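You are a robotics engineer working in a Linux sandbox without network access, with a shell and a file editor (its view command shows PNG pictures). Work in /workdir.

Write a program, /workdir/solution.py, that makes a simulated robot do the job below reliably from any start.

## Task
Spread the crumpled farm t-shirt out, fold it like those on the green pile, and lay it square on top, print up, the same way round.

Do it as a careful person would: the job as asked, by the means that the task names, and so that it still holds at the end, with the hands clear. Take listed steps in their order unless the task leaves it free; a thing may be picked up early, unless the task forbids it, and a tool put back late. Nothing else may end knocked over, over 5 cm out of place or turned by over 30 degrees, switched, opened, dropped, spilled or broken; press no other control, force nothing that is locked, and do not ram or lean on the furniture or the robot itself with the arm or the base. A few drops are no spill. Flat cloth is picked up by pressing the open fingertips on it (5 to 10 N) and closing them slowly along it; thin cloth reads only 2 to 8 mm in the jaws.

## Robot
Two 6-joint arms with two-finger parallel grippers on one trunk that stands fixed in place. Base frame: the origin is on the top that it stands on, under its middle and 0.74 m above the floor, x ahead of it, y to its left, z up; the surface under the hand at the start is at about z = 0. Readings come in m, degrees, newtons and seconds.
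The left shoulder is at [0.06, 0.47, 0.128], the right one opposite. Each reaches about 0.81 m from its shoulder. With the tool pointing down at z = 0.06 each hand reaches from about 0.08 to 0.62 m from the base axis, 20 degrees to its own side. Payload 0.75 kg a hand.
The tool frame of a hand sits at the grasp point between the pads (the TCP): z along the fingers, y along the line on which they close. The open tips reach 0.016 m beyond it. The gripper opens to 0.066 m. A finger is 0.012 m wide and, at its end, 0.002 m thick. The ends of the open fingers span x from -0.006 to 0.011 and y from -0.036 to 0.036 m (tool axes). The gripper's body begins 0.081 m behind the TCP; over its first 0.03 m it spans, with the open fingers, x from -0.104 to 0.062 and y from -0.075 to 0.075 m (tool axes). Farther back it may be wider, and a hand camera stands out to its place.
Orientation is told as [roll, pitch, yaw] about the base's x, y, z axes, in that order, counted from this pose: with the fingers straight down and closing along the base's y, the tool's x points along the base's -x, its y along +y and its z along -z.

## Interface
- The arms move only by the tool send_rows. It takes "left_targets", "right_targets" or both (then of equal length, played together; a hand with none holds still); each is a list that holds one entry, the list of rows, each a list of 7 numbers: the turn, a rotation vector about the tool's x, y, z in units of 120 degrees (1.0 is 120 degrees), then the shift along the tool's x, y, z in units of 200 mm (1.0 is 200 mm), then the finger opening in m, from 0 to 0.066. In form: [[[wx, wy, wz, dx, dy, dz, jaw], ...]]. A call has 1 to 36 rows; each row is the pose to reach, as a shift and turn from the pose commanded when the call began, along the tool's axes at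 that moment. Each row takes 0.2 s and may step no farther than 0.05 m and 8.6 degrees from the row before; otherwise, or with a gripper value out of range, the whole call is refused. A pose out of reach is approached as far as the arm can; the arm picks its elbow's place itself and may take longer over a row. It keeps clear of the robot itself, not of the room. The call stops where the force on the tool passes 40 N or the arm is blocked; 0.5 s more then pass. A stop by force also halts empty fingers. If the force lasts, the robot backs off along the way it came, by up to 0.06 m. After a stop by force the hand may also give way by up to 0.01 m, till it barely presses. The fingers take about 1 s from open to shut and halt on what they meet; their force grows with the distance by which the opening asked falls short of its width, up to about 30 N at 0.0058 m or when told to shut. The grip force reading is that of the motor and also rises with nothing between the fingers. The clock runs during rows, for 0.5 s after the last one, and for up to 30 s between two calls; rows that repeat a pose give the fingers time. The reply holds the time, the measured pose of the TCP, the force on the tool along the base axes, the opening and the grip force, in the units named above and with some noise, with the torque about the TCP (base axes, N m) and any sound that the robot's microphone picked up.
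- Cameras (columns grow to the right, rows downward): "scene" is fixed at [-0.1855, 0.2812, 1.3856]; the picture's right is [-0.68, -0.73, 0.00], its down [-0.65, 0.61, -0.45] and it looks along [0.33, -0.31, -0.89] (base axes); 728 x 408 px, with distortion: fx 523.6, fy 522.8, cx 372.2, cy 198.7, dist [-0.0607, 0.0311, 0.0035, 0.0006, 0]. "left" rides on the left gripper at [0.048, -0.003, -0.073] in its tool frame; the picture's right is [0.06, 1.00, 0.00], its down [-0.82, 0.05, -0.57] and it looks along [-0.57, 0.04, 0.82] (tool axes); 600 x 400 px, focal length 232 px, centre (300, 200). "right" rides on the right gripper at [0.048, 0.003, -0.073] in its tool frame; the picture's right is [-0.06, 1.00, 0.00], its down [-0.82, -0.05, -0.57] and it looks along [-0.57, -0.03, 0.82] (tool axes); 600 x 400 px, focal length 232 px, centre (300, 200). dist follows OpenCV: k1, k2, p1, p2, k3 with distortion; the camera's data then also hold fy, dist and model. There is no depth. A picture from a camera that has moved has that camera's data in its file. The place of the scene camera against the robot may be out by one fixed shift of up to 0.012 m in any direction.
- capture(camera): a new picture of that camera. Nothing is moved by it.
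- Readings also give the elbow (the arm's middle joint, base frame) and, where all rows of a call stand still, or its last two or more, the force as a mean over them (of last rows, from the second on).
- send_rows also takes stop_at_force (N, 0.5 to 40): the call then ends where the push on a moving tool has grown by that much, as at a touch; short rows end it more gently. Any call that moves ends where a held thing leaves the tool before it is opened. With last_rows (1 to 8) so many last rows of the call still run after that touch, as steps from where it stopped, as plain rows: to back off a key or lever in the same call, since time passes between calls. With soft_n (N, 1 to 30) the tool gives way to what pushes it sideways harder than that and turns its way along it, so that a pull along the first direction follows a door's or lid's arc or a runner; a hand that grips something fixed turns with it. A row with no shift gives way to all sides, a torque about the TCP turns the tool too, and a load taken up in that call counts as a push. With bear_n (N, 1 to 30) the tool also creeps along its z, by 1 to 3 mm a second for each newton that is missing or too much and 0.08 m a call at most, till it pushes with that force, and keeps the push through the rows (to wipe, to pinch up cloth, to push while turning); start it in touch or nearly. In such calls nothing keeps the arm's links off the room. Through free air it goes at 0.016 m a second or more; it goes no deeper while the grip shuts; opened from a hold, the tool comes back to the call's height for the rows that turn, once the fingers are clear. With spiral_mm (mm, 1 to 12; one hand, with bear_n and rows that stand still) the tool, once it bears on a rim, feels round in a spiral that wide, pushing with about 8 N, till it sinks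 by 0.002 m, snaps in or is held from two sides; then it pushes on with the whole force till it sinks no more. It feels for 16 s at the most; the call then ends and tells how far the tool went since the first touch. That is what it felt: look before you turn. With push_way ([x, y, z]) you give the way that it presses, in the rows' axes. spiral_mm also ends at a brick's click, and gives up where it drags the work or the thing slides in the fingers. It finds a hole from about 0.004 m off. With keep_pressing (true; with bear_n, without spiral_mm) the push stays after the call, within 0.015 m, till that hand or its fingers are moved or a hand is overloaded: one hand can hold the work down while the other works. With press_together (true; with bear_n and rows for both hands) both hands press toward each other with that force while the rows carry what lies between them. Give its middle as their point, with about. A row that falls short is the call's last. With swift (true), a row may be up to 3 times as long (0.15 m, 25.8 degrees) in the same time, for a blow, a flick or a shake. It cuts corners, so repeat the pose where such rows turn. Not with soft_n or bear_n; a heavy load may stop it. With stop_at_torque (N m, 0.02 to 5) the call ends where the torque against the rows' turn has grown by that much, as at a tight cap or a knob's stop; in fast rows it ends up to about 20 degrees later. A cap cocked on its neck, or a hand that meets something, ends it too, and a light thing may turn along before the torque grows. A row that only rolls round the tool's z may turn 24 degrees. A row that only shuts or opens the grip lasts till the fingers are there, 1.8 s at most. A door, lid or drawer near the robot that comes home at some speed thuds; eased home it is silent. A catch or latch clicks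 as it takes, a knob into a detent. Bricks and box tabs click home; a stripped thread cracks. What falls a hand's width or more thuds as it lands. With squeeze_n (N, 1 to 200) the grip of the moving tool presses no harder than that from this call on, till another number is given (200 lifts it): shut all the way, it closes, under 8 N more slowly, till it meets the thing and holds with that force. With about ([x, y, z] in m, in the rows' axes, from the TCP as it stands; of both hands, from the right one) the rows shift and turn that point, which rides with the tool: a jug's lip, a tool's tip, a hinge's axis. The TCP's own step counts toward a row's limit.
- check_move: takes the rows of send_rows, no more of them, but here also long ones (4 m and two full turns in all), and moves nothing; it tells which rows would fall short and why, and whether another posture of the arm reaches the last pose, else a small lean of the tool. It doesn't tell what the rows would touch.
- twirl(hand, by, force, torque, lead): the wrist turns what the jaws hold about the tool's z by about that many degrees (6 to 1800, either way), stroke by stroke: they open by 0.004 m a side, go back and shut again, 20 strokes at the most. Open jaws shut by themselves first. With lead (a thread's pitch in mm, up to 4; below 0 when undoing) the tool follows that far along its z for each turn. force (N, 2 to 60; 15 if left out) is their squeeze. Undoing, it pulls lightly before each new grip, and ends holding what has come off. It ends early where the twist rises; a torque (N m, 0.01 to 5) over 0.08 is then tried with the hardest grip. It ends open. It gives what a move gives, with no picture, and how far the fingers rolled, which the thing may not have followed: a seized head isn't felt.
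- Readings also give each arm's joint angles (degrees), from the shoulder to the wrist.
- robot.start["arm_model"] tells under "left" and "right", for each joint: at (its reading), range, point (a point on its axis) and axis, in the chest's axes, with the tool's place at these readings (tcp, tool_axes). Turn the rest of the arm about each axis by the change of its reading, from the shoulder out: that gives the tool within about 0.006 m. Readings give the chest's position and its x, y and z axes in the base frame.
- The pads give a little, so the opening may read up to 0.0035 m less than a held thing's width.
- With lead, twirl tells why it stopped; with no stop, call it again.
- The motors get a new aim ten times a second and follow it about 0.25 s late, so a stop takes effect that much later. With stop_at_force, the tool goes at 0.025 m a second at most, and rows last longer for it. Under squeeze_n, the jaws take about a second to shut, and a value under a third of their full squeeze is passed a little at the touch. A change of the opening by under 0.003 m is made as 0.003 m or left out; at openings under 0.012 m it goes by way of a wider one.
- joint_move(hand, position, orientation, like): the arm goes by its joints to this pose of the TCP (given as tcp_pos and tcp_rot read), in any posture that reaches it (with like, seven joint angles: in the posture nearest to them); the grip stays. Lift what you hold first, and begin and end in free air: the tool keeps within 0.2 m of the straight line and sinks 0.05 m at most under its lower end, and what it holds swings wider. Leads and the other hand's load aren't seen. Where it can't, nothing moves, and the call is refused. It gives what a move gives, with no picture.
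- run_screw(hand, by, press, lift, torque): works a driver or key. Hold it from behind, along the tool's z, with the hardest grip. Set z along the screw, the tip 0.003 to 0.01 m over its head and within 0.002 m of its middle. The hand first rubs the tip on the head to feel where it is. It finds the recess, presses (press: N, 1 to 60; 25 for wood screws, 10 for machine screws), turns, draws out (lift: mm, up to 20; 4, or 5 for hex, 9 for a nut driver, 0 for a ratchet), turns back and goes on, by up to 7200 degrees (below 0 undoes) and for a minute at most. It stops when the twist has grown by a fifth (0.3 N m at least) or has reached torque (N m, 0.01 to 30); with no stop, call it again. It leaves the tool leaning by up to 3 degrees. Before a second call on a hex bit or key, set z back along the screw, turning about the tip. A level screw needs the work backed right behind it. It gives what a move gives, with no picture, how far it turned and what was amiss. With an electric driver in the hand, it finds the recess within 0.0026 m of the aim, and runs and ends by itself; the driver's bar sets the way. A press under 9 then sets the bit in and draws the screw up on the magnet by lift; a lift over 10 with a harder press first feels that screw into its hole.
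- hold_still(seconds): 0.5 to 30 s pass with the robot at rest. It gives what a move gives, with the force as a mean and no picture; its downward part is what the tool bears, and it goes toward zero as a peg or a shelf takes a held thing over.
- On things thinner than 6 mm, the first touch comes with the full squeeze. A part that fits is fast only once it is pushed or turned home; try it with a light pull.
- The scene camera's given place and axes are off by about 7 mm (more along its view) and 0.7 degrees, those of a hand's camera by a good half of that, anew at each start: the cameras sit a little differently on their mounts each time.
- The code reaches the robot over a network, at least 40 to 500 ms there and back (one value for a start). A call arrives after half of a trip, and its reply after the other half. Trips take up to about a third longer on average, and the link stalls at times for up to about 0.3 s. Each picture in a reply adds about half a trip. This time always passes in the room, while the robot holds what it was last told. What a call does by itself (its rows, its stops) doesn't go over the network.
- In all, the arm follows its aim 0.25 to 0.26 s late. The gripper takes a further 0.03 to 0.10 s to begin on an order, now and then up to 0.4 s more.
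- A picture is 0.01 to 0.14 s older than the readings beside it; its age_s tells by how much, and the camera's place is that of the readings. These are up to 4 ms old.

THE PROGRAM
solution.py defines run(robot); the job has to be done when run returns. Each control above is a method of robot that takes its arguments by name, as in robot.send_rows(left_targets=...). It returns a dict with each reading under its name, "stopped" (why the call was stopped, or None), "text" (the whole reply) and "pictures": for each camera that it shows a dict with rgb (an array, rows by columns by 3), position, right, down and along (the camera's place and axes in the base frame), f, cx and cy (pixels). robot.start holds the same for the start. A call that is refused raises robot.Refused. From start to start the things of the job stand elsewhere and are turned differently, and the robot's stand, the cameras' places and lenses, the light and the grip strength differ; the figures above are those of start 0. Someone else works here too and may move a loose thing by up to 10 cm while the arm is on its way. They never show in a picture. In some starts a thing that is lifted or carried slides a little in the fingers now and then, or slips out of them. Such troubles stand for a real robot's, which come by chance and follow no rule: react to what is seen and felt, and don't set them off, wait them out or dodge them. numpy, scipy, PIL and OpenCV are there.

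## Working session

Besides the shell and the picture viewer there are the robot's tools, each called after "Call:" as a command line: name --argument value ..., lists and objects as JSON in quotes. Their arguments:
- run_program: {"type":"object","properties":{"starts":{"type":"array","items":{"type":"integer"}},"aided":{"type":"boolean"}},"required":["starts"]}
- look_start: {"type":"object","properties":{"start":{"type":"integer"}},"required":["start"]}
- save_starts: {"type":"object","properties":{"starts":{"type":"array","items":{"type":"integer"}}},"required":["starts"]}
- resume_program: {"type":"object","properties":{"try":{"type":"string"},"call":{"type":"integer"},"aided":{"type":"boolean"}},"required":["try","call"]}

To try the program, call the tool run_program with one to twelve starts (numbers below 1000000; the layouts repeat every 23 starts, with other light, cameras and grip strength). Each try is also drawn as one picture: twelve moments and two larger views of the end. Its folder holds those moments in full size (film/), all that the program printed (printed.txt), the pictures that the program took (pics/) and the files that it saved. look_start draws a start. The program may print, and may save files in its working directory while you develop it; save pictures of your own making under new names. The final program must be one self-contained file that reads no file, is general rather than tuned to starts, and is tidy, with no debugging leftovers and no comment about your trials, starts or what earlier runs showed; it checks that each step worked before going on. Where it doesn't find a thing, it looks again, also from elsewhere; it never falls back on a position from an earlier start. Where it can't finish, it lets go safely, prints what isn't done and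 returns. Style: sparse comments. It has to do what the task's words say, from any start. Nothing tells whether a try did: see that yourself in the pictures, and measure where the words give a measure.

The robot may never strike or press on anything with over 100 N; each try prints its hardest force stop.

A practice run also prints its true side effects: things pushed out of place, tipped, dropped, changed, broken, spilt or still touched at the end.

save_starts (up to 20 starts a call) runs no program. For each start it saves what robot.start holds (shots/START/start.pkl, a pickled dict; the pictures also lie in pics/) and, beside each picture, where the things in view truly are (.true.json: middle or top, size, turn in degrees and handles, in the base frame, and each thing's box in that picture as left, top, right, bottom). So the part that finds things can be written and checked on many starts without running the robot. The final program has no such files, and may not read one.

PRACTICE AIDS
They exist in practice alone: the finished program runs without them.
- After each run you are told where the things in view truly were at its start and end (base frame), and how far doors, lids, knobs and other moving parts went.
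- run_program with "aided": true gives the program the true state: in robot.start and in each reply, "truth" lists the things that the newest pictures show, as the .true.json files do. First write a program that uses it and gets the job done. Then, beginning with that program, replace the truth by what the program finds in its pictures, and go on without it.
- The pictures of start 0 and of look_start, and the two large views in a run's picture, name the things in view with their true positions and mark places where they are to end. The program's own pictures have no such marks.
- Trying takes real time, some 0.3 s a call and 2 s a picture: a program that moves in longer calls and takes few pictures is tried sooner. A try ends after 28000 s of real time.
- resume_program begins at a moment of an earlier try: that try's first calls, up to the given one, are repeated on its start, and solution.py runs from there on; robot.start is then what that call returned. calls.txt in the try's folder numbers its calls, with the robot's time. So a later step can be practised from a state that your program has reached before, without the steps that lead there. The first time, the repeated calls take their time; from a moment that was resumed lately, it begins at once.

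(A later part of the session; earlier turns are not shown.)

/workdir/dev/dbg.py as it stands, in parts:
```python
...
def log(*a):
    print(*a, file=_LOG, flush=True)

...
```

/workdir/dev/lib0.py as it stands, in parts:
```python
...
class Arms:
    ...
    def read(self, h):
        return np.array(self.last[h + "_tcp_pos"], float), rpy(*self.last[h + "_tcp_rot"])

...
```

```bash
cd /workdir && cat dev/a_arms.py dev/b_view.py dev/c_hands.py
```

```text
"""Spread a crumpled t-shirt, fold it like those on the pile and lay it on top."""
import cv2
import numpy as np
from scipy import ndimage, optimize
from scipy.spatial import cKDTree
from scipy.spatial.transform import Rotation

HANDS = ("left", "right")
OTHER = {"left": "right", "right": "left"}
SHOULDER = {"left": np.array([0.06, 0.47, 0.128]), "right": np.array([0.06, -0.47, 0.128])}
UPPER_ARM, FOREARM, HAND_LENGTH = 0.3057, 0.3, 0.2
SIDE_WALL = -0.585
FINGERS_DOWN = np.diag([-1.0, 1.0, -1.0])
UP = np.array([0.0, 0.0, 1.0])
# The gripper as balls: x, y, z in the tool frame, radius.
GRIPPER = np.array([
    [0, 0.022, 0.005, 0.011], [0, -0.022, 0.005, 0.011], [0, 0.03, -0.045, 0.025], [0, -0.03, -0.045, 0.025],
    [0, 0.05, -0.1, 0.033], [0, -0.05, -0.1, 0.033], [-0.1, 0, -0.118, 0.04], [-0.05, 0, -0.125, 0.03],
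    [0.048, 0, -0.088, 0.02], [0, 0, -0.15, 0.042], [0, 0, -0.2, 0.042]])
RADII = np.r_[GRIPPER[:, 3], [0.035] * 5, 0.065]
YAW, LEAN, SIDE, JAW = 3, 4, 5, 6


class Trouble(Exception):
    """A step did not work."""


def length(v):
    return np.linalg.norm(v, axis=-1)


def unit(v):
    v = np.asarray(v, float)
    return v / np.maximum(length(v), 1e-9)[..., None]


def heading(v):
    return np.degrees(np.arctan2(v[..., 1], v[..., 0]))


def direction(degrees):
    return np.stack([np.cos(np.radians(degrees)), np.sin(np.radians(degrees))], -1)


def left_of(v):
    return np.stack([-v[..., 1], v[..., 0]], -1)


def wrap(degrees, period=360.0):
    return (degrees + period / 2) % period - period / 2


def outward(hand, place):
    return unit(np.asarray(place)[..., :2] - SHOULDER[hand][:2])


def pose(xy=(None, None), z=None, yaw=None, lean=None, side=None, jaw=None):
    """The fingers close across `yaw`; their tips lean away from the shoulder and to the left of that.

    What is left out stays as it is."""
    return np.array([xy[0], xy[1], z, yaw, lean, side, jaw], float)


def tilted(toward):
    t = np.radians(toward).reshape(-1, 2)
    return Rotation.from_rotvec(np.stack([t[:, 1], -t[:, 0], np.zeros(len(t))], -1))


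def orientation(hand, poses):
    out = outward(hand, poses)
    tilt = tilted(poses[..., LEAN, None] * out + poses[..., SIDE, None] * left_of(out))
    spin = Rotation.from_rotvec(np.radians(poses[..., YAW]).reshape(-1, 1) * UP)
    return ((tilt * spin).as_matrix() @ FINGERS_DOWN).reshape(*poses.shape[:-1], 3, 3)


def arm_shape(hand, poses):
    """Centres of the balls that cover gripper and forearm, and the room left in the joints (m, roughly)."""
    p, R = poses[..., :3], orientation(hand, poses)
    wrist = p - HAND_LENGTH * R[..., 2]
    d = wrist - SHOULDER[hand]
    span, radius, plane = length(d), length(d[..., :2]), unit(d[..., :2])
    rise = np.arctan2(d[..., 2], radius)
    rise += np.arccos(((span ** 2 + UPPER_ARM ** 2 - FOREARM ** 2) / (2 * span * UPPER_ARM)).clip(-1, 1))
    elbow = SHOULDER[hand] + UPPER_ARM * np.concatenate([np.cos(rise)[..., None] * plane, np.sin(rise)[..., None]], -1)
    fingers, arm = R[..., 2], wrist - elbow
    bend = np.degrees(np.arctan2(arm[..., 2], (arm[..., :2] * plane).sum(-1))
                      - np.arctan2((fingers[..., :2] * plane).sum(-1), -fingers[..., 2])) + 90
    askew = np.degrees(np.arcsin(abs((left_of(plane) * fingers[..., :2]).sum(-1))))
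    ahead = (d[..., :2] * outward(hand, p)).sum(-1)
    room = np.min([0.6 - span, span - 0.14, ahead - 0.07, (125 - bend) * 0.003, (bend - askew - 10) * 0.003], axis=0)
    gripper = p[..., None, :] + np.einsum("...ij,kj->...ki", R, GRIPPER[:, :3])
    forearm = wrist[..., None, :] + np.linspace(0, 1, 7)[1:, None] * (elbow - wrist)[..., None, :]
    return np.concatenate([gripper, forearm], -2), room


def clearance(hand, poses, wall, other=None):
    """Least gap to joint limits, walls, shelf, table, pole, the arms' feet and the other arm (its poses)."""
    c, room = arm_shape(hand, poses)
    shelf = np.maximum([wall - 0.105, -0.55, 0.3] - c, c - [wall, 0.2, 0.46]).clip(0)
    pole = np.hypot(c[..., 0] + 0.15 * c[..., 2], c[..., 1]) - np.where(c[..., 2] < 0.1, 0.05, 0.03)
    gaps = [wall - c[..., 0], c[..., 1] - SIDE_WALL, length(shelf), pole,
            np.where(np.arange(len(RADII)) < 4, 1, c[..., 2])]
    for s in SHOULDER.values():
        gaps.append(np.hypot((length(c[..., :2] - s[:2]) - 0.085).clip(0), (c[..., 2] - 0.16).clip(0)))
    if other is not None:
        c2 = arm_shape(OTHER[hand], other)[0]
        squares = (c * c).sum(-1)[..., None] + (c2 * c2).sum(-1)[..., None, :] - 2 * c @ c2.swapaxes(-1, -2)
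        gaps.append((np.sqrt(squares.clip(0)) - RADII).min(-1))
    return np.minimum(room, (np.min(gaps, axis=0) - RADII).min(-1))


class Arms:
    """Moves both hands along paths given in the base frame."""

    def __init__(self, robot, wall):
        self.robot = robot
        self.now = robot.start
        self.wall = {h: wall for h in HANDS}
        self.aim = {h: self.measured(h) for h in HANDS}

    def measured(self, hand):
        p = np.array(self.now[hand + "_tcp_pos"], float)
        turn = Rotation.from_euler("xyz", self.now[hand + "_tcp_rot"], degrees=True)
        tips, out = turn.apply(-UP), outward(hand, p)
        toward = np.degrees(np.arccos(np.clip(-tips[2], -1, 1))) * unit(tips[:2])
        yaw = heading((tilted(toward).inv() * turn).apply([1.0, 0, 0])[0])
        return pose(p, p[2], heading(out) + wrap(yaw - heading(out)), toward @ out, toward @ left_of(out),
                    self.width(hand) if self.width(hand) > 0.02 else 0.0)

    def width(self, hand):
        return self.now[hand + "_grip_width"]

    def holds(self, hand):
        return 0.0004 < self.width(hand) < 0.025

    def picture(self, camera):
        return self.robot.capture(camera=camera)["pictures"][camera]

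    def go(self, *legs, step=0.045, exact=False, anyway=False, **options):
        """Each leg maps hands to poses, and may name its "step" or least "rows".

        Unless `exact`, the hands lean more or less than asked where they need the room."""
        hands = [h for h in HANDS if any(h in leg for leg in legs)]
        path, ends = {h: self.aim[h][None] for h in HANDS}, [0]
        for leg in legs:
            goal = {h: np.where(np.isnan(leg.get(h, pose())), path[h][-1], leg.get(h, pose())) for h in HANDS}
            n = max(int(max(length((goal[h] - path[h][-1])[:3]) / 0.02,
                            abs(goal[h] - path[h][-1])[YAW:JAW].max() / 6)) + 1 for h in hands)
            path = {h: np.vstack([path[h], np.linspace(path[h][-1], goal[h], n + 1)[1:]]) for h in HANDS}
            ends.append(ends[-1] + n)
        if not exact:
            for h in hands:
                path[h] = self._with_room(h, path[h], path[OTHER[h]])
            for h in hands:
                room = clearance(h, path[h], self.wall[h], path[OTHER[h]])
                if room.min() < min(-0.009, room[0] - 0.004) and not anyway:
                    log("   tight", h, room.min().round(3), path[h][room.argmin()].round(3))  # DBG
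                    raise Trouble(f"the {h} arm has no room")
        rows = [self._timed({h: path[h][a:b + 1] for h in hands}, leg.get("step", step), leg.get("rows", 1), 22 if options.get("swift") else 8)
                for leg, a, b in zip(legs, ends, ends[1:])]
        rows = {h: np.vstack([r[h] for r in rows]) for h in hands}
        total = len(rows[hands[0]])
        for part in np.array_split(np.arange(total), -(-total // 36)):
            self._send({h: rows[h][part] for h in hands}, options)

    def _with_room(self, hand, path, other):
        if clearance(hand, path[1:], self.wall[hand], other[1:]).min() > 0.015:
            return path
        more = np.array([(lean, side) for lean in range(-72, 73, 4) for side in range(-30, 31, 6)], float)
        choices = np.repeat(path[:, None], len(more), axis=1)
        choices[..., LEAN:JAW] += more
        lack = (0.018 - clearance(hand, choices, self.wall[hand], other[:, None])).clip(0)
        cost = 0.002 * length(more) ** 2 + 4e5 * lack ** 2
        change = 0.04 * length(more[:, None] - more) ** 2
        best, came_from = np.where(more.any(1), np.inf, 0), []
        for row in cost[1:]:
            total = best + change
            came_from.append(total.argmin(1))
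            best = total.min(1) + row
        picks = [best.argmin()]
        for links in came_from[::-1]:
            picks.append(links[picks[-1]])
        return choices[np.arange(len(path)), picks[::-1]]

    @staticmethod
    def _timed(path, step, least, turn):
        def efforts(poses):
            each = []
            for h, p in poses.items():
                turns = Rotation.from_matrix(orientation(h, p))
                each += [length(np.diff(p[:, :3], axis=0)) / step, np.degrees((turns[:-1].inv() * turns[1:]).magnitude()) / turn]
            return np.max(each, axis=0) + 1e-6
        total = np.r_[0, np.cumsum(efforts(path))]
        n = max(least, int(total[-1] * 0.97) + 1)
        while True:
            at = np.linspace(0, total[-1], n + 1)
            rows = {h: np.stack([np.interp(at, total, column) for column in p.T], -1) for h, p in path.items()}
            if efforts(rows).max() < 1.06:
                return {h: r[1:] for h, r in rows.items()}
            n += 1

    def _send(self, rows, options):
        targets = {}
        for h, poses in rows.items():
            R0 = orientation(h, self.aim[h])
            turns = Rotation.from_matrix(R0.T @ orientation(h, poses)).as_rotvec() / np.radians(120)
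            shifts = (poses[:, :3] - self.aim[h][:3]) @ R0 / 0.2
            targets[h + "_targets"] = [np.hstack([turns, shifts, poses[:, JAW:].clip(0, 0.066)]).tolist()]
        self.now = self.robot.send_rows(**targets, **options)
        trouble = self.now["stopped"]
        for h, poses in rows.items():
            self.aim[h] = poses[-1].copy()
            if "bear_n" in options:
                self.aim[h][2] = self.measured(h)[2]
            elif length((self.measured(h) - self.aim[h])[:3]) > 0.04:
                trouble = trouble or f"the {h} hand fell short"
        if trouble:
            for h in rows:
                self.aim[h][:JAW] = self.measured(h)[:JAW]
            raise Trouble(str(trouble))


# The table seen from above: row 0 is farthest ahead, column 0 farthest left.
CELL = 0.002
FAR, LEFT = 0.7, 0.68
MAP_SHAPE = (400, 640)


def to_cell(xy):
    xy = np.asarray(xy, float)
    return np.stack([(LEFT - xy[..., 1]) / CELL, (FAR - xy[..., 0]) / CELL], -1)


def to_table(cell):
    cell = np.asarray(cell, float)
    return np.stack([FAR - cell[..., 1] * CELL, LEFT - cell[..., 0] * CELL], -1)


GRID = to_table(np.stack(np.meshgrid(np.arange(MAP_SHAPE[1]), np.arange(MAP_SHAPE[0])), -1))


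def project(pic, points):
    d = np.asarray(points, float) - pic["position"]
    depth = np.maximum(d @ pic["along"], 1e-4)
    x, y = d @ pic["right"] / depth, d @ pic["down"] / depth
    if "dist" in pic:
        k1, k2, p1, p2, k3 = pic["dist"]
        r = np.minimum(x * x + y * y, 2.0)
        g = 1 + r * (k1 + r * (k2 + r * k3))
        x, y = x * g + 2 * p1 * x * y + p2 * (r + 2 * x * x), y * g + p1 * (r + 2 * y * y) + 2 * p2 * x * y
    return np.stack([pic["f"] * x + pic["cx"], pic.get("fy", pic["f"]) * y + pic["cy"]], -1)


def from_above(pic, z=0.004):
    """The picture as a map of the plane at height z, and where the map is covered by it."""
    uv = project(pic, np.dstack([GRID, np.full(MAP_SHAPE, z)])).clip(-9, 9999).astype(np.float32)
    rows, columns = pic["rgb"].shape[:2]
    seen = (uv >= 1).all(-1) & (uv[..., 0] < columns - 2) & (uv[..., 1] < rows - 2)
    return cv2.remap(pic["rgb"].astype(np.float32), uv[..., 0], uv[..., 1], cv2.INTER_LINEAR), seen


def disc(radius):
    n = 2 * int(round(radius / CELL)) + 1
    return cv2.getStructuringElement(cv2.MORPH_ELLIPSE, (n, n))


def grown(mask, radius):
    return (cv2.dilate if radius > 0 else cv2.erode)(mask.astype(np.uint8), disc(abs(radius))) > 0


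def outline(mask, spacing=0.002):
    """The longest contour, evenly sampled, anticlockwise seen from above."""
    big = cv2.resize(cv2.GaussianBlur(mask.astype(np.float32), (0, 0), 0.8), None, fx=2, fy=2) > 0.45
    ring = max(cv2.findContours(big.astype(np.uint8), cv2.RETR_EXTERNAL, cv2.CHAIN_APPROX_NONE)[0], key=len)
    ring = ndimage.gaussian_filter1d(to_table(ring[:, 0] / 2 - 0.25), 1.5, axis=0, mode="wrap")
    return resampled(ring, spacing)


def resampled(ring, spacing):
    if np.sum(ring[:, 0] * np.roll(ring[:, 1], -1) - ring[:, 1] * np.roll(ring[:, 0], -1)) < 0:
        ring = ring[::-1]
    ring = np.vstack([ring, ring[:1]])
    s = np.r_[0, np.cumsum(np.linalg.norm(np.diff(ring, axis=0), axis=1))]
    even = np.arange(0, s[-1] - spacing / 2, spacing)
    return np.stack([np.interp(even, s, ring[:, k]) for k in range(2)], -1)


class View:
    """One picture mapped onto the table, with the cloth in it."""

    def __init__(self, pic, z=0.004, table=None):
        self.pic, self.z = pic, z
        rgb, self.seen = from_above(pic, z)
        if table is None:
            table = (GRID[..., 0] > -0.04) & (GRID[..., 0] < 0.62) & (abs(GRID[..., 1] - 0.03) < 0.58)
        self.seen &= table
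        glare = rgb[..., 0] > 240
        bare = self.seen & ~glare & (rgb[..., 0] > 0.95 * rgb[..., 1]) & (rgb.sum(-1) > 200)
        tint = np.array([1.17, 1.0, 0.78])
        if bare.sum() > 300:
            tint = np.median(rgb[bare] / rgb[bare][:, 1:2].clip(1), axis=0)
        bare |= self.seen & glare
        self.rgb = rgb / tint / (np.median(rgb[bare][:, 1]) if bare.any() else 180.0)
        r, g, b = np.moveaxis(cv2.GaussianBlur(self.rgb.astype(np.float32), (0, 0), 0.6), -1, 0)
        self.greenness = np.where(glare, 0, (g - r) / (g + r + 0.1))
        self.green = self.seen & (self.greenness > 0.1)
        self.orange = self.seen & ((r - g) / (g + r + 0.1) > 0.13) & (r > 0.45)
        self.orange &= grown(self.green, 0.012)
        self.dark = ~self.green & ~self.orange & (g < 0.36)
        cloth = grown(grown(self.green | self.orange, 0.002), -0.002)
        self.cloth = ndimage.binary_fill_holes(cloth)

    def pieces(self, least=0.004):
        labels, n = ndimage.label(grown(grown(self.cloth, -0.002), 0.002))
        areas = ndimage.sum(labels > 0, labels, range(1, n + 1)) * CELL ** 2
        return [labels == i + 1 for i in np.argsort(-areas) if areas[i] > least]


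def tips(mask, sharper=140, span=0.03):
    """Corners of a silhouette as (place, inward direction, angle)."""
    ring, n = outline(mask), int(span / 0.002)
    a, b = np.roll(ring, n, 0) - ring, np.roll(ring, -n, 0) - ring
    angle = np.degrees(np.arctan2(b[:, 0] * a[:, 1] - b[:, 1] * a[:, 0], (a * b).sum(1))) % 360
    found = np.where((angle == ndimage.minimum_filter1d(angle, 21, mode="wrap")) & (angle < sharper))[0]
    return [(ring[i], unit(unit(a[i]) + unit(b[i])), angle[i]) for i in found]


def find_wall(pic):
    """How far ahead the bright table top ends."""
    rgb, seen = from_above(pic, 0.0)
    band = abs(GRID[0, :, 1] - 0.05) < 0.25
    light = np.log(rgb[:, band].sum(-1) + 20)
    drop = (light[4:] - light[:-4]) * (seen[4:, band] & seen[:-4, band])
    drop = np.percentile(ndimage.maximum_filter1d(drop, 3, axis=0), 35, axis=1)
    ahead = GRID[2:-2, 0, 0]
    return ahead[np.argmax(drop * (ahead > 0.45))]


def lobes(mask, radius=0.04):
    """Flaps that stand out from a heap, biggest first, in the form of tips."""
    beyond = ndimage.distance_transform_edt(~grown(grown(mask, -radius), radius)) * CELL * mask
    labels, n = ndimage.label(beyond > 0.004)
    sizes, corners = ndimage.sum(beyond, labels, range(1, n + 1)), tips(mask, 170)
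    ends = [GRID[ndimage.maximum_position(beyond, labels, i + 1)] for i in np.argsort(-sizes)]
    return [min(corners, key=lambda t: length(t[0] - end)) for end in ends]


class Grip:
    """A pinch: its pose on the map, how wide the fingers start, and which way the hand creeps as they shut."""

    def __init__(self, hand, spot, room, opening, creep):
        self.hand, self.pose, self.room, self.opening, self.creep = hand, spot, room, opening, creep
        self.inward = unit(creep)
        self.xy = spot[:2] + creep
        self.yaw = spot[YAW]


class Worker:
    """Looks and pinches. Places are those of the scene camera's map; `shift` takes them to a hand's readings."""

    PARK = {"left": pose((0.27, 0.55), 0.2, 20, 0, 0), "right": pose((0.31, -0.45), 0.2, 5, 0, 0)}

    def __init__(self, robot):
        self.arms = Arms(robot, 0.6)
        self.look()
        self.wall = find_wall(self.view.pic)
        self.arms.wall = {h: self.wall for h in HANDS}
        self.shift = {h: np.zeros(2) for h in HANDS}
        self.shift_known = set()

    def look(self, z=0.004):
        self.view = View(self.arms.picture("scene"), z)
        return self.view

    def at(self, hand, xy, z, toward=None, **more):
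        """A pose over a place on the map; `toward` is the way the fingertips lean (degrees along x and y)."""
        xy = np.asarray(xy[:2]) + self.shift[hand]
        if toward is not None:
            more.update(lean=outward(hand, xy) @ toward, side=left_of(outward(hand, xy)) @ toward)
        return pose(xy, z, **more)

    def place(self, hand):
        return self.arms.aim[hand][:2] - self.shift[hand]

    def grip(self, hand, xy, yaws, slack=0, opening=0.045, creep=(0, 0), dip=(0, 0)):
        """The roomiest pinch at one of the yaws, give or take `slack`. Its fingertips are level but for `dip`."""
        spot = self.at(hand, xy, 0.018, jaw=0)
        out = outward(hand, spot)
        turn, lean, yaw = (a.ravel() for a in np.meshgrid(np.linspace(-slack, slack, 2 * int(slack // 8) + 1),
                                                          np.arange(-52, 53, 4), yaws))
        roll = wrap(yaw + turn - heading(out))
        poses = np.tile(spot, (len(turn), 1))
        poses[:, YAW] = heading(out) + roll
        toward = lean[:, None] * direction(poses[:, YAW]) + dip
        poses[:, LEAN], poses[:, SIDE] = toward @ out, toward @ left_of(out)
        other = self.arms.aim[OTHER[hand]]
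        room = np.min([clearance(hand, poses + pose((0, 0), dz, 0, 0, 0, 0), self.arms.wall[hand], other)
                       for dz in (0, 0.045)], axis=0)
        best = np.argmax(4000 * room.clip(None, 0.018) - 0.4 * abs(lean) - 15 * abs(turn) / (slack + 1)
                         - 0.05 * abs(roll) - 99 * (abs(roll) > 140))
        poses[best, :2] = xy
        return Grip(hand, poses[best], room[best], opening, np.asarray(creep, float))

    def sight(self, hand, xy):
        """Matches the hand camera's silhouette round xy to the scene camera's, and so renews the hand's shift."""
        close = View(self.arms.picture(hand), self.view.z)
        guess = xy + self.shift[hand]
        reach = 22 if hand not in self.shift_known else 13
        weight = close.seen & ~grown(close.dark, 0.004)
        weight = weight * np.exp(-(length(GRID - guess) / 0.06) ** 2)
        c, r = np.round(to_cell(guess)).astype(int)
        n = 50
        patch = np.pad(((close.cloth * 2.0 - 1) * weight).astype(np.float32), n)[r:r + 2 * n + 1, c:c + 2 * n + 1]
        c, r = np.round(to_cell(xy)).astype(int)
        scene = ((self.view.cloth * 2.0 - 1) * ~self.view.dark).astype(np.float32)
        m = n + reach
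        match = cv2.matchTemplate(np.pad(scene, m)[r:r + 2 * m + 1, c:c + 2 * m + 1], patch, cv2.TM_CCORR)
        match /= max(np.abs(patch).sum(), 1.0)
        steps = np.arange(-reach, reach + 1)
        cost = 0.03 * (steps[:, None] ** 2 + steps ** 2) / reach ** 2
        j, i = np.unravel_index((match - cost).argmax(), match.shape)
        share = (patch > 0) * patch
        good = match[j, i] > 0.75 and share.sum() > 25
        log("   sight", hand, np.round(self.shift[hand], 3), CELL * np.array([steps[j], steps[i]]), match[j, i].round(2), share.sum().round())  # DBG
        if good:
            self.shift[hand] = self.shift[hand] + CELL * np.array([steps[j], steps[i]])
            self.shift_known.add(hand)
            for h in HANDS:
                if h not in self.shift_known:
                    self.shift[h] = self.shift[hand].copy()
                self.arms.wall[h] = self.wall + self.shift[h][0]
        return good

    def pinch(self, grip, thick=0.0):
        arms, h = self.arms, grip.hand
        log("   grip", h, grip.pose.round(3).tolist(), grip.room.round(3))  # DBG
        if grip.room < -0.004:
            raise Trouble("the cloth is out of reach")

        def over(z, by=0.0):
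            return {h: self.at(h, grip.pose[:2] + by, z + thick, yaw=grip.yaw, lean=grip.pose[LEAN], side=grip.pose[SIDE],
                               jaw=grip.opening)}
        fingers = orientation(h, over(0)[h])[:2, 2]
        arms.go(over(0.095, -0.06 * fingers), over(0.06))
        for deeper in (0, 0.006):
            self.sight(h, grip.pose[:2])
            by = deeper * grip.inward - 0.016 * fingers - (arms.measured(h) - arms.aim[h])[:2].clip(-0.01, 0.01)
            arms.go(over(0.05, by), over(0.022, by), exact=True)
            shut = [{h: pose(jaw=0)}]
            if grip.creep.any():
                shut = [{h: pose(arms.aim[h][:2] + grip.creep, jaw=0), "rows": 4}, {h: pose(), "rows": 5}]
            down = (orientation(h, arms.aim[h]).T @ -UP).tolist()
            arms.go({h: pose(), "rows": 6 if thick else 4}, *shut, exact=True, bear_n=6, push_way=down, squeeze_n=28)
            for squeeze in (15, 28):
                if arms.holds(h) and arms.now[h + "_grasp_force"] < 18:
                    arms.go({h: pose(), "rows": 2}, exact=True, squeeze_n=squeeze)
            if arms.holds(h):
                return grip.xy + deeper * grip.inward
            log("   MISSED")  # DBG
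            arms.go({h: pose(z=0.05)}, {**over(0.06), "rows": 4}, exact=True)
        raise Trouble("the fingers did not catch the cloth")

    def check(self, hands):
        if not all(self.arms.holds(h) for h in hands):
            raise Trouble("the cloth is not in the fingers")

    def let_go(self, hands, opening=0.04, sweep=None):
        """Opens and draws back. With `sweep` ({hand: shift}) the hands move that way as they open."""
        arms = self.arms
        legs = [{h: pose(jaw=opening) for h in hands}]
        spots = {h: arms.aim[h][:3] for h in hands}
        if sweep:
            spots = {h: spots[h] + [*sweep[h], 0.003] for h in hands}
            legs = [{**{h: pose((arms.aim[h][:2] + spots[h][:2]) / 2, jaw=opening) for h in hands}, "rows": 3},
                    {**{h: pose(spots[h], spots[h][2]) for h in hands}, "rows": 3}]
        away = {h: spots[h] - (0.01 if sweep else 0.03) * orientation(h, arms.aim[h])[:, 2] + 0.03 * UP for h in hands}
        arms.go(*legs, exact=True)
        arms.go({h: pose(away[h], away[h][2]) for h in hands}, anyway=True)

    def lag(self, hand):
        return (self.arms.aim[hand] - self.arms.measured(hand))[:3]

    def drawn_back(self, hand, z):
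        p = self.arms.aim[hand]
        return pose((min(p[0], self.arms.wall[hand] - 0.22), p[1]), max(p[2], z), side=0)

    def park(self, hands=HANDS):
        self.arms.go({h: self.drawn_back(h, 0.11) for h in hands}, {h: self.PARK[h] for h in hands}, anyway=True)

    def lay(self, starts, ends, depth, last=0.028, **turning):
        """Legs that lay cloth, hanging `depth` below the hands, down and draw it out.

        `turning` gives parts of the pose as {hand: (shares of the way, values)}."""
        return [{h: self.at(h, starts[h] + t * (np.asarray(ends[h]) - starts[h]), last + (depth - last) * (1 - t) ** 0.65,
                            **{name: np.interp(t, *v[h]) for name, v in turning.items()})
                 for h in starts} for t in (0, 0.25, 0.5, 0.7, 0.87, 0.97, 1)]
```

```bash
cd /workdir && cat dev/d_shape.py dev/d_print.py dev/dbg.py build.sh setvar.py res.py sheet.py util.py
```

```text
# Half a t-shirt, from the middle of the hem round to the neck: along its axis, across it.
HALF_SHIRT = np.array([[0, 0], [0, 0.156], [0.258, 0.156], [0.26, 0.2], [0.335, 0.245], [0.43, 0.048], [0.422, 0]])
SHIRT = np.vstack([HALF_SHIRT, HALF_SHIRT[-2:0:-1] * [1, -1]])
CORNERS = SHIRT[[1, -1, 4, -4]]
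HEM, SLEEVES = [0, 1], [2, 3]


def drawn(*polygons):
    mask = np.zeros(MAP_SHAPE, np.uint8)
    for polygon in polygons:
        cv2.fillPoly(mask, [np.round(to_cell(polygon) * 16).astype(np.int32)], 1, shift=4)
    return mask > 0


def overlap(a, b):
    return (a & b).sum() / max((a | b).sum(), 1)


class Frame:
    """Coordinates along and across a direction on the table."""

    def __init__(self, origin, angle):
        self.origin, self.angle = np.asarray(origin, float), angle
        self.along = direction(angle)
        self.across = left_of(self.along)

    def table(self, uv):
        return self.origin + np.asarray(uv) @ [self.along, self.across]

    def own(self, xy):
        return (np.asarray(xy) - self.origin) @ np.transpose([self.along, self.across])

    def moved(self, u=0.0, v=0.0, turn=0.0):
        return Frame(self.table([u, v]), self.angle + turn)

    def offset(self, other):
        """By what this frame has to be moved to become the other."""
        return np.r_[self.own(other.origin), wrap(other.angle - self.angle)]


def fit_flat(mask, angles=range(0, 360, 10)):
    """The frame of the flat t-shirt that fits the silhouette best, and how well it does."""
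    ring, model = outline(mask, 0.004), resampled(SHIRT, 0.002)
    tree, middle = cKDTree(model), GRID[mask].mean(0)
    starts = [Frame(middle - 0.225 * direction(a), a) for a in angles]
    first = max(starts, key=lambda f: overlap(drawn(f.table(SHIRT)), mask))
    found = optimize.least_squares(lambda q: tree.query(Frame(q[:2], q[2]).own(ring))[0], [*first.origin, first.angle],
                                   x_scale=[0.01, 0.01, 2], loss="cauchy", f_scale=0.004).x
    frame = Frame(found[:2], found[2])
    return frame, overlap(drawn(frame.table(SHIRT)), mask)


def fit_box(mask):
    """The rectangle that most of the outline follows: its frame, pointing ahead, and its half sizes."""
    ring = outline(mask, 0.004)
    middle, _, angle = cv2.minAreaRect(ring.astype(np.float32))
    first = Frame(middle, wrap(angle, 90))
    found = optimize.least_squares(lambda q: (abs(Frame(q[:2], q[2]).own(ring)) - q[3:]).max(1),
                                   [*middle, first.angle, *abs(first.own(ring)).max(0)],
                                   x_scale=[0.01, 0.01, 2, 0.01, 0.01], loss="cauchy", f_scale=0.004).x
    return Frame(found[:2], found[2]), found[3:]


def folded_along(angle, offset):
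    """The t-shirt's two parts and its corners once it is folded on a line, as places along and off that line."""
    line = Frame([0.225, 0] + offset * direction(angle + 90), angle)
    edge = line.own(resampled(SHIRT, 0.008))
    parts = [np.stack([edge[:, 0], (side * edge[:, 1]).clip(0)], -1)[side * edge[:, 1] > -0.008] for side in (1, -1)]
    corners = line.own(CORNERS)
    return parts, np.stack([corners[:, 0], abs(corners[:, 1])], -1), corners[:, 1] < 0


def coarse(polygons, middle):
    image = np.zeros((62, 80), np.uint8)
    for polygon in polygons:
        if len(polygon) > 2:
            cv2.fillPoly(image, [np.round((polygon - [middle - 0.4, -0.04]) * 1600).astype(np.int32)], 1, shift=4)
    return image


def centred(polygons):
    """A coarse picture of the polygons, with their middle at the picture's, and where that middle was."""
    guess = np.vstack(polygons)[:, 0].mean()
    middle = guess + 0.01 * (np.nonzero(coarse(polygons, guess))[1].mean() - 40)
    return coarse(polygons, middle).ravel().astype(np.float32), middle


class FoldedShapes:
    """Silhouettes of the t-shirt with one straight fold, to tell which corner lies where."""

    def __init__(self):
        self.folds = [folded_along(a, d) for a in range(0, 360, 5) for d in np.arange(0, 0.25, 0.012)]
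        images, self.middles = zip(*(centred(parts) for parts, _, _ in self.folds))
        self.images = np.array(images)

    def fit(self, mask):
        """Overlap of the best shape, the places of CORNERS in it, and which of them lie clear of the other part."""
        ring, best = outline(mask, 0.004), (0.0,)
        hull = cv2.approxPolyDP(cv2.convexHull(ring.astype(np.float32)), 0.012, True)[:, 0]
        for a, b in zip(hull, np.roll(hull, -1, 0)):
            if length(b - a) < 0.2:
                continue
            for turn in (-4, 0, 4):
                line = Frame((a + b) / 2, heading(b - a) + turn)
                for inset in (0.005, -0.005):
                    image, middle = centred([line.own(ring) - [0, inset]])
                    shared = self.images @ image
                    scores = shared / (self.images.sum(1) + image.sum() - shared)
                    i = scores.argmax()
                    if scores[i] > best[0]:
                        best = scores[i], i, Frame(line.table([middle - self.middles[i], inset]), line.angle)
        if len(best) == 1:
            return 0.0, None, None
        score, i, line = best
        parts, corners, in_second = self.folds[i]
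        clear = [c[1] < 0.04 or len(parts[1 - k]) < 3
                 or cv2.pointPolygonTest(parts[1 - k].astype(np.float32), tuple(map(float, c)), True) < -0.02
                 for c, k in zip(corners, in_second.astype(int))]
        log("   parts", [len(p) for p in parts]); self.parts = [line.table(p) for p in parts if len(p) > 2]  # DBG
        return score, line.table(corners), np.array(clear)


def sampled(image, frame, half):
    """The part of a map round a frame's origin, turned so that the frame's axis points up."""
    u, v = (CELL * np.arange(n, -n - 1, -1) for n in np.round(np.asarray(half) / CELL).astype(int))
    cells = to_cell(frame.table(np.stack(np.meshgrid(u, v, indexing="ij"), -1))).astype(np.float32)
    return cv2.remap(image.astype(np.float32), cells[..., 0], cells[..., 1], cv2.INTER_LINEAR)


def ink(view):
    """How much redder and bluer than the cloth each place on it is, and where no arm hides it."""
    clear = ~grown(grown(grown(view.dark, 0.008), -0.012), 0.008)
    on_cloth = grown(grown(view.green, 0.016), -0.02)
    colour = cv2.GaussianBlur(view.rgb[..., ::2].astype(np.float32), (0, 0), 1.0)
    return (colour - np.median(colour[view.green], axis=0) - 0.05).clip(0) * (on_cloth & clear)[..., None], clear


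class Print:
    """The print on the pile's top shirt, to find the same print elsewhere."""

    HALF = np.array([0.056, 0.066])

    def __init__(self, view, pile):
        logo = pile.own(GRID[view.orange & (length(GRID - pile.origin) < 0.1)].mean(0))
        self.place = logo - [0.026, 0]
        self.image = sampled(ink(view)[0], Frame(pile.table(self.place), pile.angle), self.HALF)

    def find(self, view, near, reach=0.04, turn=20):
        """The frame of a folded shirt with its print where the view shows one, and how alike the two prints are."""
        def summed(image, weights):
            return cv2.matchTemplate(image, weights, cv2.TM_CCORR)
        (image, clear), best = ink(view), (-1,)
        strength = (self.image ** 2).sum(-1)
        for angle in near.angle + np.arange(-turn, turn + 0.1, 1.0 if turn < 30 else 2.0):
            frame = Frame(near.table(self.place) if turn < 90 else near.origin, angle)
            part = sampled(image, frame, self.HALF + reach)
            shown = summed(sampled(clear, frame, self.HALF + reach), strength).clip(1e-6)
            seen = summed((part ** 2).sum(-1), np.ones_like(strength)).clip(0) + 0.02 * strength.sum()
            match = summed(part, self.image) / np.sqrt(shown * seen) * (shown / strength.sum()) ** 0.15
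            cell = np.unravel_index(match.argmax(), match.shape)
            if match[cell] > best[0]:
                best = match[cell], Frame(frame.table(CELL * (np.array(match.shape) // 2 - cell) - self.place), angle)
        return best[1], best[0]
np.set_printoptions(suppress=True)

import json, time, pickle
_T0 = time.time()
_LOG = open("log.txt", "w")
_N = [0]
def log(*a):
    print(*a, file=_LOG, flush=True)

def _shirt(r):
    for t in r.get("truth", []) or []:
        if t["name"] == "green farm t-shirt":
            return t

class Spy:
    def __init__(self, robot):
        self.r = robot; self.start = robot.start; self.Refused = robot.Refused; self.n = 0; self.truth = _shirt(robot.start); self.recs = []
    def __getattr__(self, name):
        f = getattr(self.r, name)
        def call(**kw):
            r = f(**kw); self.n += 1
            if name == "capture":
                t = _shirt(r); self.truth = t or self.truth
                log(f"#{self.n} pic {kw['camera']} t={r.get('clock')}", (t["own_corners"], t["neck"], t["lies_open"], t["top_z"]) if t else "")
                self.recs.append(dict(n=self.n, cam=kw["camera"], truth=r.get("truth"), pos=[float(v) for v in r["pictures"][kw["camera"]]["position"]]))
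                json.dump(self.recs, open("recs.json", "w"))
            elif name != "check_move":
                s = f"#{self.n} {name} t={r['clock']} wall={time.time()-_T0:.0f} stop={r['stopped']} {[k for k in kw if 'targets' not in k]}"
                for h in HANDS:
                    if h + "_targets" in kw or kw.get("hand") == h:
                        s += f" | {h[0]} p={r[h+'_tcp_pos']} r={r[h+'_tcp_rot']} F={r[h+'_force']} w={r[h+'_grip_width']} g={r[h+'_grasp_force']}"
                odd = [l for l in r["text"].split("\n") if not l.startswith(("left", "right", "clock", "chest"))]
                log(s, odd or "")
            return r
        return call

def snap(view, name, pts=(), lines=(), box=(0.0, 0.66, -0.36, 0.58)):
    im = (view.rgb[..., ::-1] * 170).clip(0, 255).astype(np.uint8)
    im = cv2.resize(im, None, fx=2, fy=2, interpolation=cv2.INTER_CUBIC)
    cols = [(0, 0, 255), (255, 0, 0), (0, 255, 255), (255, 0, 255)]
    for i, l in enumerate(lines):
        cv2.polylines(im, [np.round(to_cell(l) * 2 + 0.5).astype(np.int32)], False, cols[i % 4], 1)
    for i, p in enumerate(pts):
        cv2.circle(im, tuple(np.round(to_cell(np.array(p)[:2]) * 2 + 0.5).astype(int).tolist()), 5, cols[i % 4], 2)
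    (c0, r0), (c1, r1) = (to_cell([box[1], box[3]]) * 2).astype(int), (to_cell([box[0], box[2]]) * 2).astype(int)
    _N[0] += 1
    cv2.imwrite(f"s{_N[0]:02d}_{name}.jpg", im[r0:r1, c0:c1])

_STARTS = [[0.347, 0.4629, 0.3358], [0.2951, 0.376, 0.2913], [0.3104, 0.3255, 0.264], [0.2935, 0.4506, 0.3489], [0.2668, 0.3591, 0.3474], [0.2644, 0.358, 0.3381], [0.3045, 0.4594, 0.2755], [0.2803, 0.3115, 0.3076], [0.3307, 0.4246, 0.3141], [0.3704, 0.4619, 0.2981], [0.2932, 0.4269, 0.3147], [0.2822, 0.3097, 0.3283]]
def variant(robot):
    return int(length(np.array(_STARTS) - robot.start["left_tcp_pos"]).argmin())

#!/bin/bash
cd /workdir; cat dev/a_arms.py dev/b_view.py dev/c_hands.py dev/d_shape.py dev/d_print.py dev/dbg.py "$@" > solution.py
import sys,pickle,re
T=[pickle.load(open(f'/workdir/shots/{s}/start.pkl','rb'))['left_tcp_pos'] for s in sys.argv[1:]]
s=open('dev/dbg.py').read().split('\n_STARTS')[0]
s+=f'\n_STARTS = {T}\ndef variant(robot):\n    return int(length(np.array(_STARTS) - robot.start["left_tcp_pos"]).argmin())\n\n'
open('dev/dbg.py','w').write(s)
# res.py RUN out starts... : strip, packet, laid, done per start
import sys,glob,cv2,numpy as np,re
run,out=sys.argv[1:3]; cols=[]
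for s in sys.argv[3:]:
    d=f'runs/{run}_start{s}'; col=[]
    v=re.search(r'variant \d+ (.*)',open(d+'/log.txt').read()); v=re.sub(r"'\w+': |[{}']",'',v[1]) if v else ''
    pk=(330,650,290,590) if glob.glob(f'{d}/s*_over.jpg') else (50,370,290,590)
    for n,i,(r0,r1,c0,c1) in (('strip',-1,(110,630,290,590)),('packet',-1,pk),('laid2',0,(340,660,640,940)),('done',-1,(340,660,640,940))):
        f=sorted(glob.glob(f'{d}/s*_{n}.jpg'))
        im=cv2.imread(f[i])[r0:r1,c0:c1].copy() if f else np.zeros((r1-r0,c1-c0,3),np.uint8)
        col.append(im)
    im=np.vstack(col); cv2.putText(im,s+' '+v,(3,14),0,0.5,(0,0,160),1); cols.append(im)
im=np.hstack(cols); f=min(1,1800/im.shape[1]); cv2.imwrite(out,cv2.resize(im,None,fx=f,fy=f,interpolation=cv2.INTER_AREA))
import sys, glob, cv2, numpy as np, re
from mont import mont
# sheet.py out cols width crop(r0,r1,c0,c1 or -) files...
out,cols,w,crop=sys.argv[1:5]; ims=[]
for f in sys.argv[5:]:
    im=cv2.imread(f)
    if im is None: im=np.zeros((660,940,3),np.uint8)
    if crop!='-':
        r0,r1,c0,c1=map(int,crop.split(',')); im=im[r0:r1,c0:c1]
    h=int(im.shape[0]*int(w)/im.shape[1]); im=cv2.resize(im,(int(w),h),interpolation=cv2.INTER_AREA)
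    m=re.search(r'start(\d+)',f); cv2.putText(im,(m.group(1) if m else '')+' '+f.split('/')[-1][:-4],(3,14),0,0.5,(0,0,160),1); ims.append(im)
mont(ims,out,int(cols),int(w))
import pickle, json, numpy as np, cv2
def project(p, P):
    P=np.asarray(P,float); d=P-np.asarray(p['position'])
    z=d@np.asarray(p['along']); x=d@np.asarray(p['right'])/z; y=d@np.asarray(p['down'])/z
    if 'dist' in p:
        k1,k2,p1,p2,k3=p['dist']; r=x*x+y*y; g=1+k1*r+k2*r*r+k3*r**3
        x,y=x*g+2*p1*x*y+p2*(r+2*x*x), y*g+p1*(r+2*y*y)+2*p2*x*y
    return np.stack([p['f']*x+p['cx'],p.get('fy',p['f'])*y+p['cy']],-1)
def top(p,z=0,x0=-0.15,x1=0.7,y0=-0.7,y1=0.7,res=0.001,grid=True):
    xs=np.arange(x1,x0,-res); ys=np.arange(y1,y0,-res)
    X,Y=np.meshgrid(xs,ys,indexing='ij')
    uv=project(p,np.stack([X,Y,np.full_like(X,z)],-1)).astype(np.float32)
    im=cv2.remap(p['rgb'][:,:,::-1].copy(),uv[...,0],uv[...,1],cv2.INTER_CUBIC)
    if grid:
        for x in np.arange(np.ceil(x0*10)/10,x1,0.1):
            r=int((x1-x)/res); im[min(r,len(im)-1),::4]=(255,0,0); cv2.putText(im,f'{x:.1f}',(0,r),0,0.45,(0,255,255),1)
        for y in np.arange(np.ceil(y0*10)/10,y1,0.1):
            c=int((y1-y)/res); im[::4,min(c,im.shape[1]-1)]=(255,0,0); cv2.putText(im,f'{y:.1f}',(c,12),0,0.45,(0,255,255),1)
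    return im
def load(png):
    p=json.load(open(png[:-4]+'.json')); p={k:(np.array(v) if isinstance(v,list) else v) for k,v in p.items()}
    p['rgb']=cv2.imread(png)[:,:,::-1].copy(); return p
def scenes(d):
    """(rec, png) for each scene capture of a run"""
    import glob
    recs=[r for r in json.load(open(d+'/recs.json')) if r['cam']=='scene']
    pngs=sorted(glob.glob(d+'/pics/*_scene.png'))
    return list(zip(recs,pngs[len(pngs)-len(recs):]))
```

```bash
cd /workdir && ls runs | sed 's/_start.*//' | sort | uniq -c | tail -8; ls runs/018_start12; ls runs/017_start17; cat > res.py <<'EOF'
# res.py RUN out starts... : strip, packet, short, done per start
import sys,glob,cv2,numpy as np,re
run,out=sys.argv[1:3]; cols=[]
for s in sys.argv[3:]:
    d=f'runs/{run}_start{s}' if ':' not in s else 'runs/%s_start%s'%tuple(s.split(':')); col=[]
    v=re.search(r'variant \d+ (.*)',open(d+'/log.txt').read()); v=re.sub(r"'\w+': |[{}']",'',v[1]) if v else ''
    for n,i,(r0,r1,c0,c1) in (('strip',-1,(110,630,290,590)),('packet',-1,(50,370,290,590)),('done',-1,(340,660,640,940))):
        f=sorted(glob.glob(f'{d}/s*_{n}.jpg'))
        im=cv2.imread(f[i])[r0:r1,c0:c1].copy() if f else np.zeros((r1-r0,c1-c0,3),np.uint8)
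        col.append(im)
    im=np.vstack(col); cv2.putText(im,s+' '+v,(3,14),0,0.5,(0,0,160),1); cols.append(im)
im=np.hstack(cols); f=min(1,1800/im.shape[1]); cv2.imwrite(out,cv2.resize(im,None,fx=f,fy=f,interpolation=cv2.INTER_AREA))
EOF
python3 res.py 018 v/a.jpg 12 19 1 017:17 017:2 017:5
```

```text
      1 011
     12 012
     12 013
     12 014
     12 015
      6 016
     12 017
     12 018
calls.txt
film
film.png
log.txt
pics
printed.txt
recs.json
s01_heap.jpg
s02_line.jpg
s03_laid.jpg
s04_laid.jpg
s05_flat.jpg
s06_laid.jpg
s07_flat.jpg
s08_held.jpg
s09_fold.jpg
s10_fold.jpg
s11_held.jpg
s12_fold.jpg
s13_fold.jpg
s14_strip.jpg
s15_packet.jpg
s16_slid.jpg
s17_short.jpg
s18_near.jpg
s19_there.jpg
s20_done.jpg
s21_end.jpg
solution.py
calls.txt
film
film.png
log.txt
pics
printed.txt
recs.json
s01_heap.jpg
s02_line.jpg
s03_laid.jpg
s04_laid.jpg
s05_flat.jpg
s06_held.jpg
s07_fold.jpg
s08_fold.jpg
s09_held.jpg
s10_fold.jpg
s11_fold.jpg
s12_strip.jpg
s13_over.jpg
s14_packet.jpg
s15_slid.jpg
s16_short.jpg
s17_near.jpg
s18_there.jpg
s19_done.jpg
s20_end.jpg
solution.py
```

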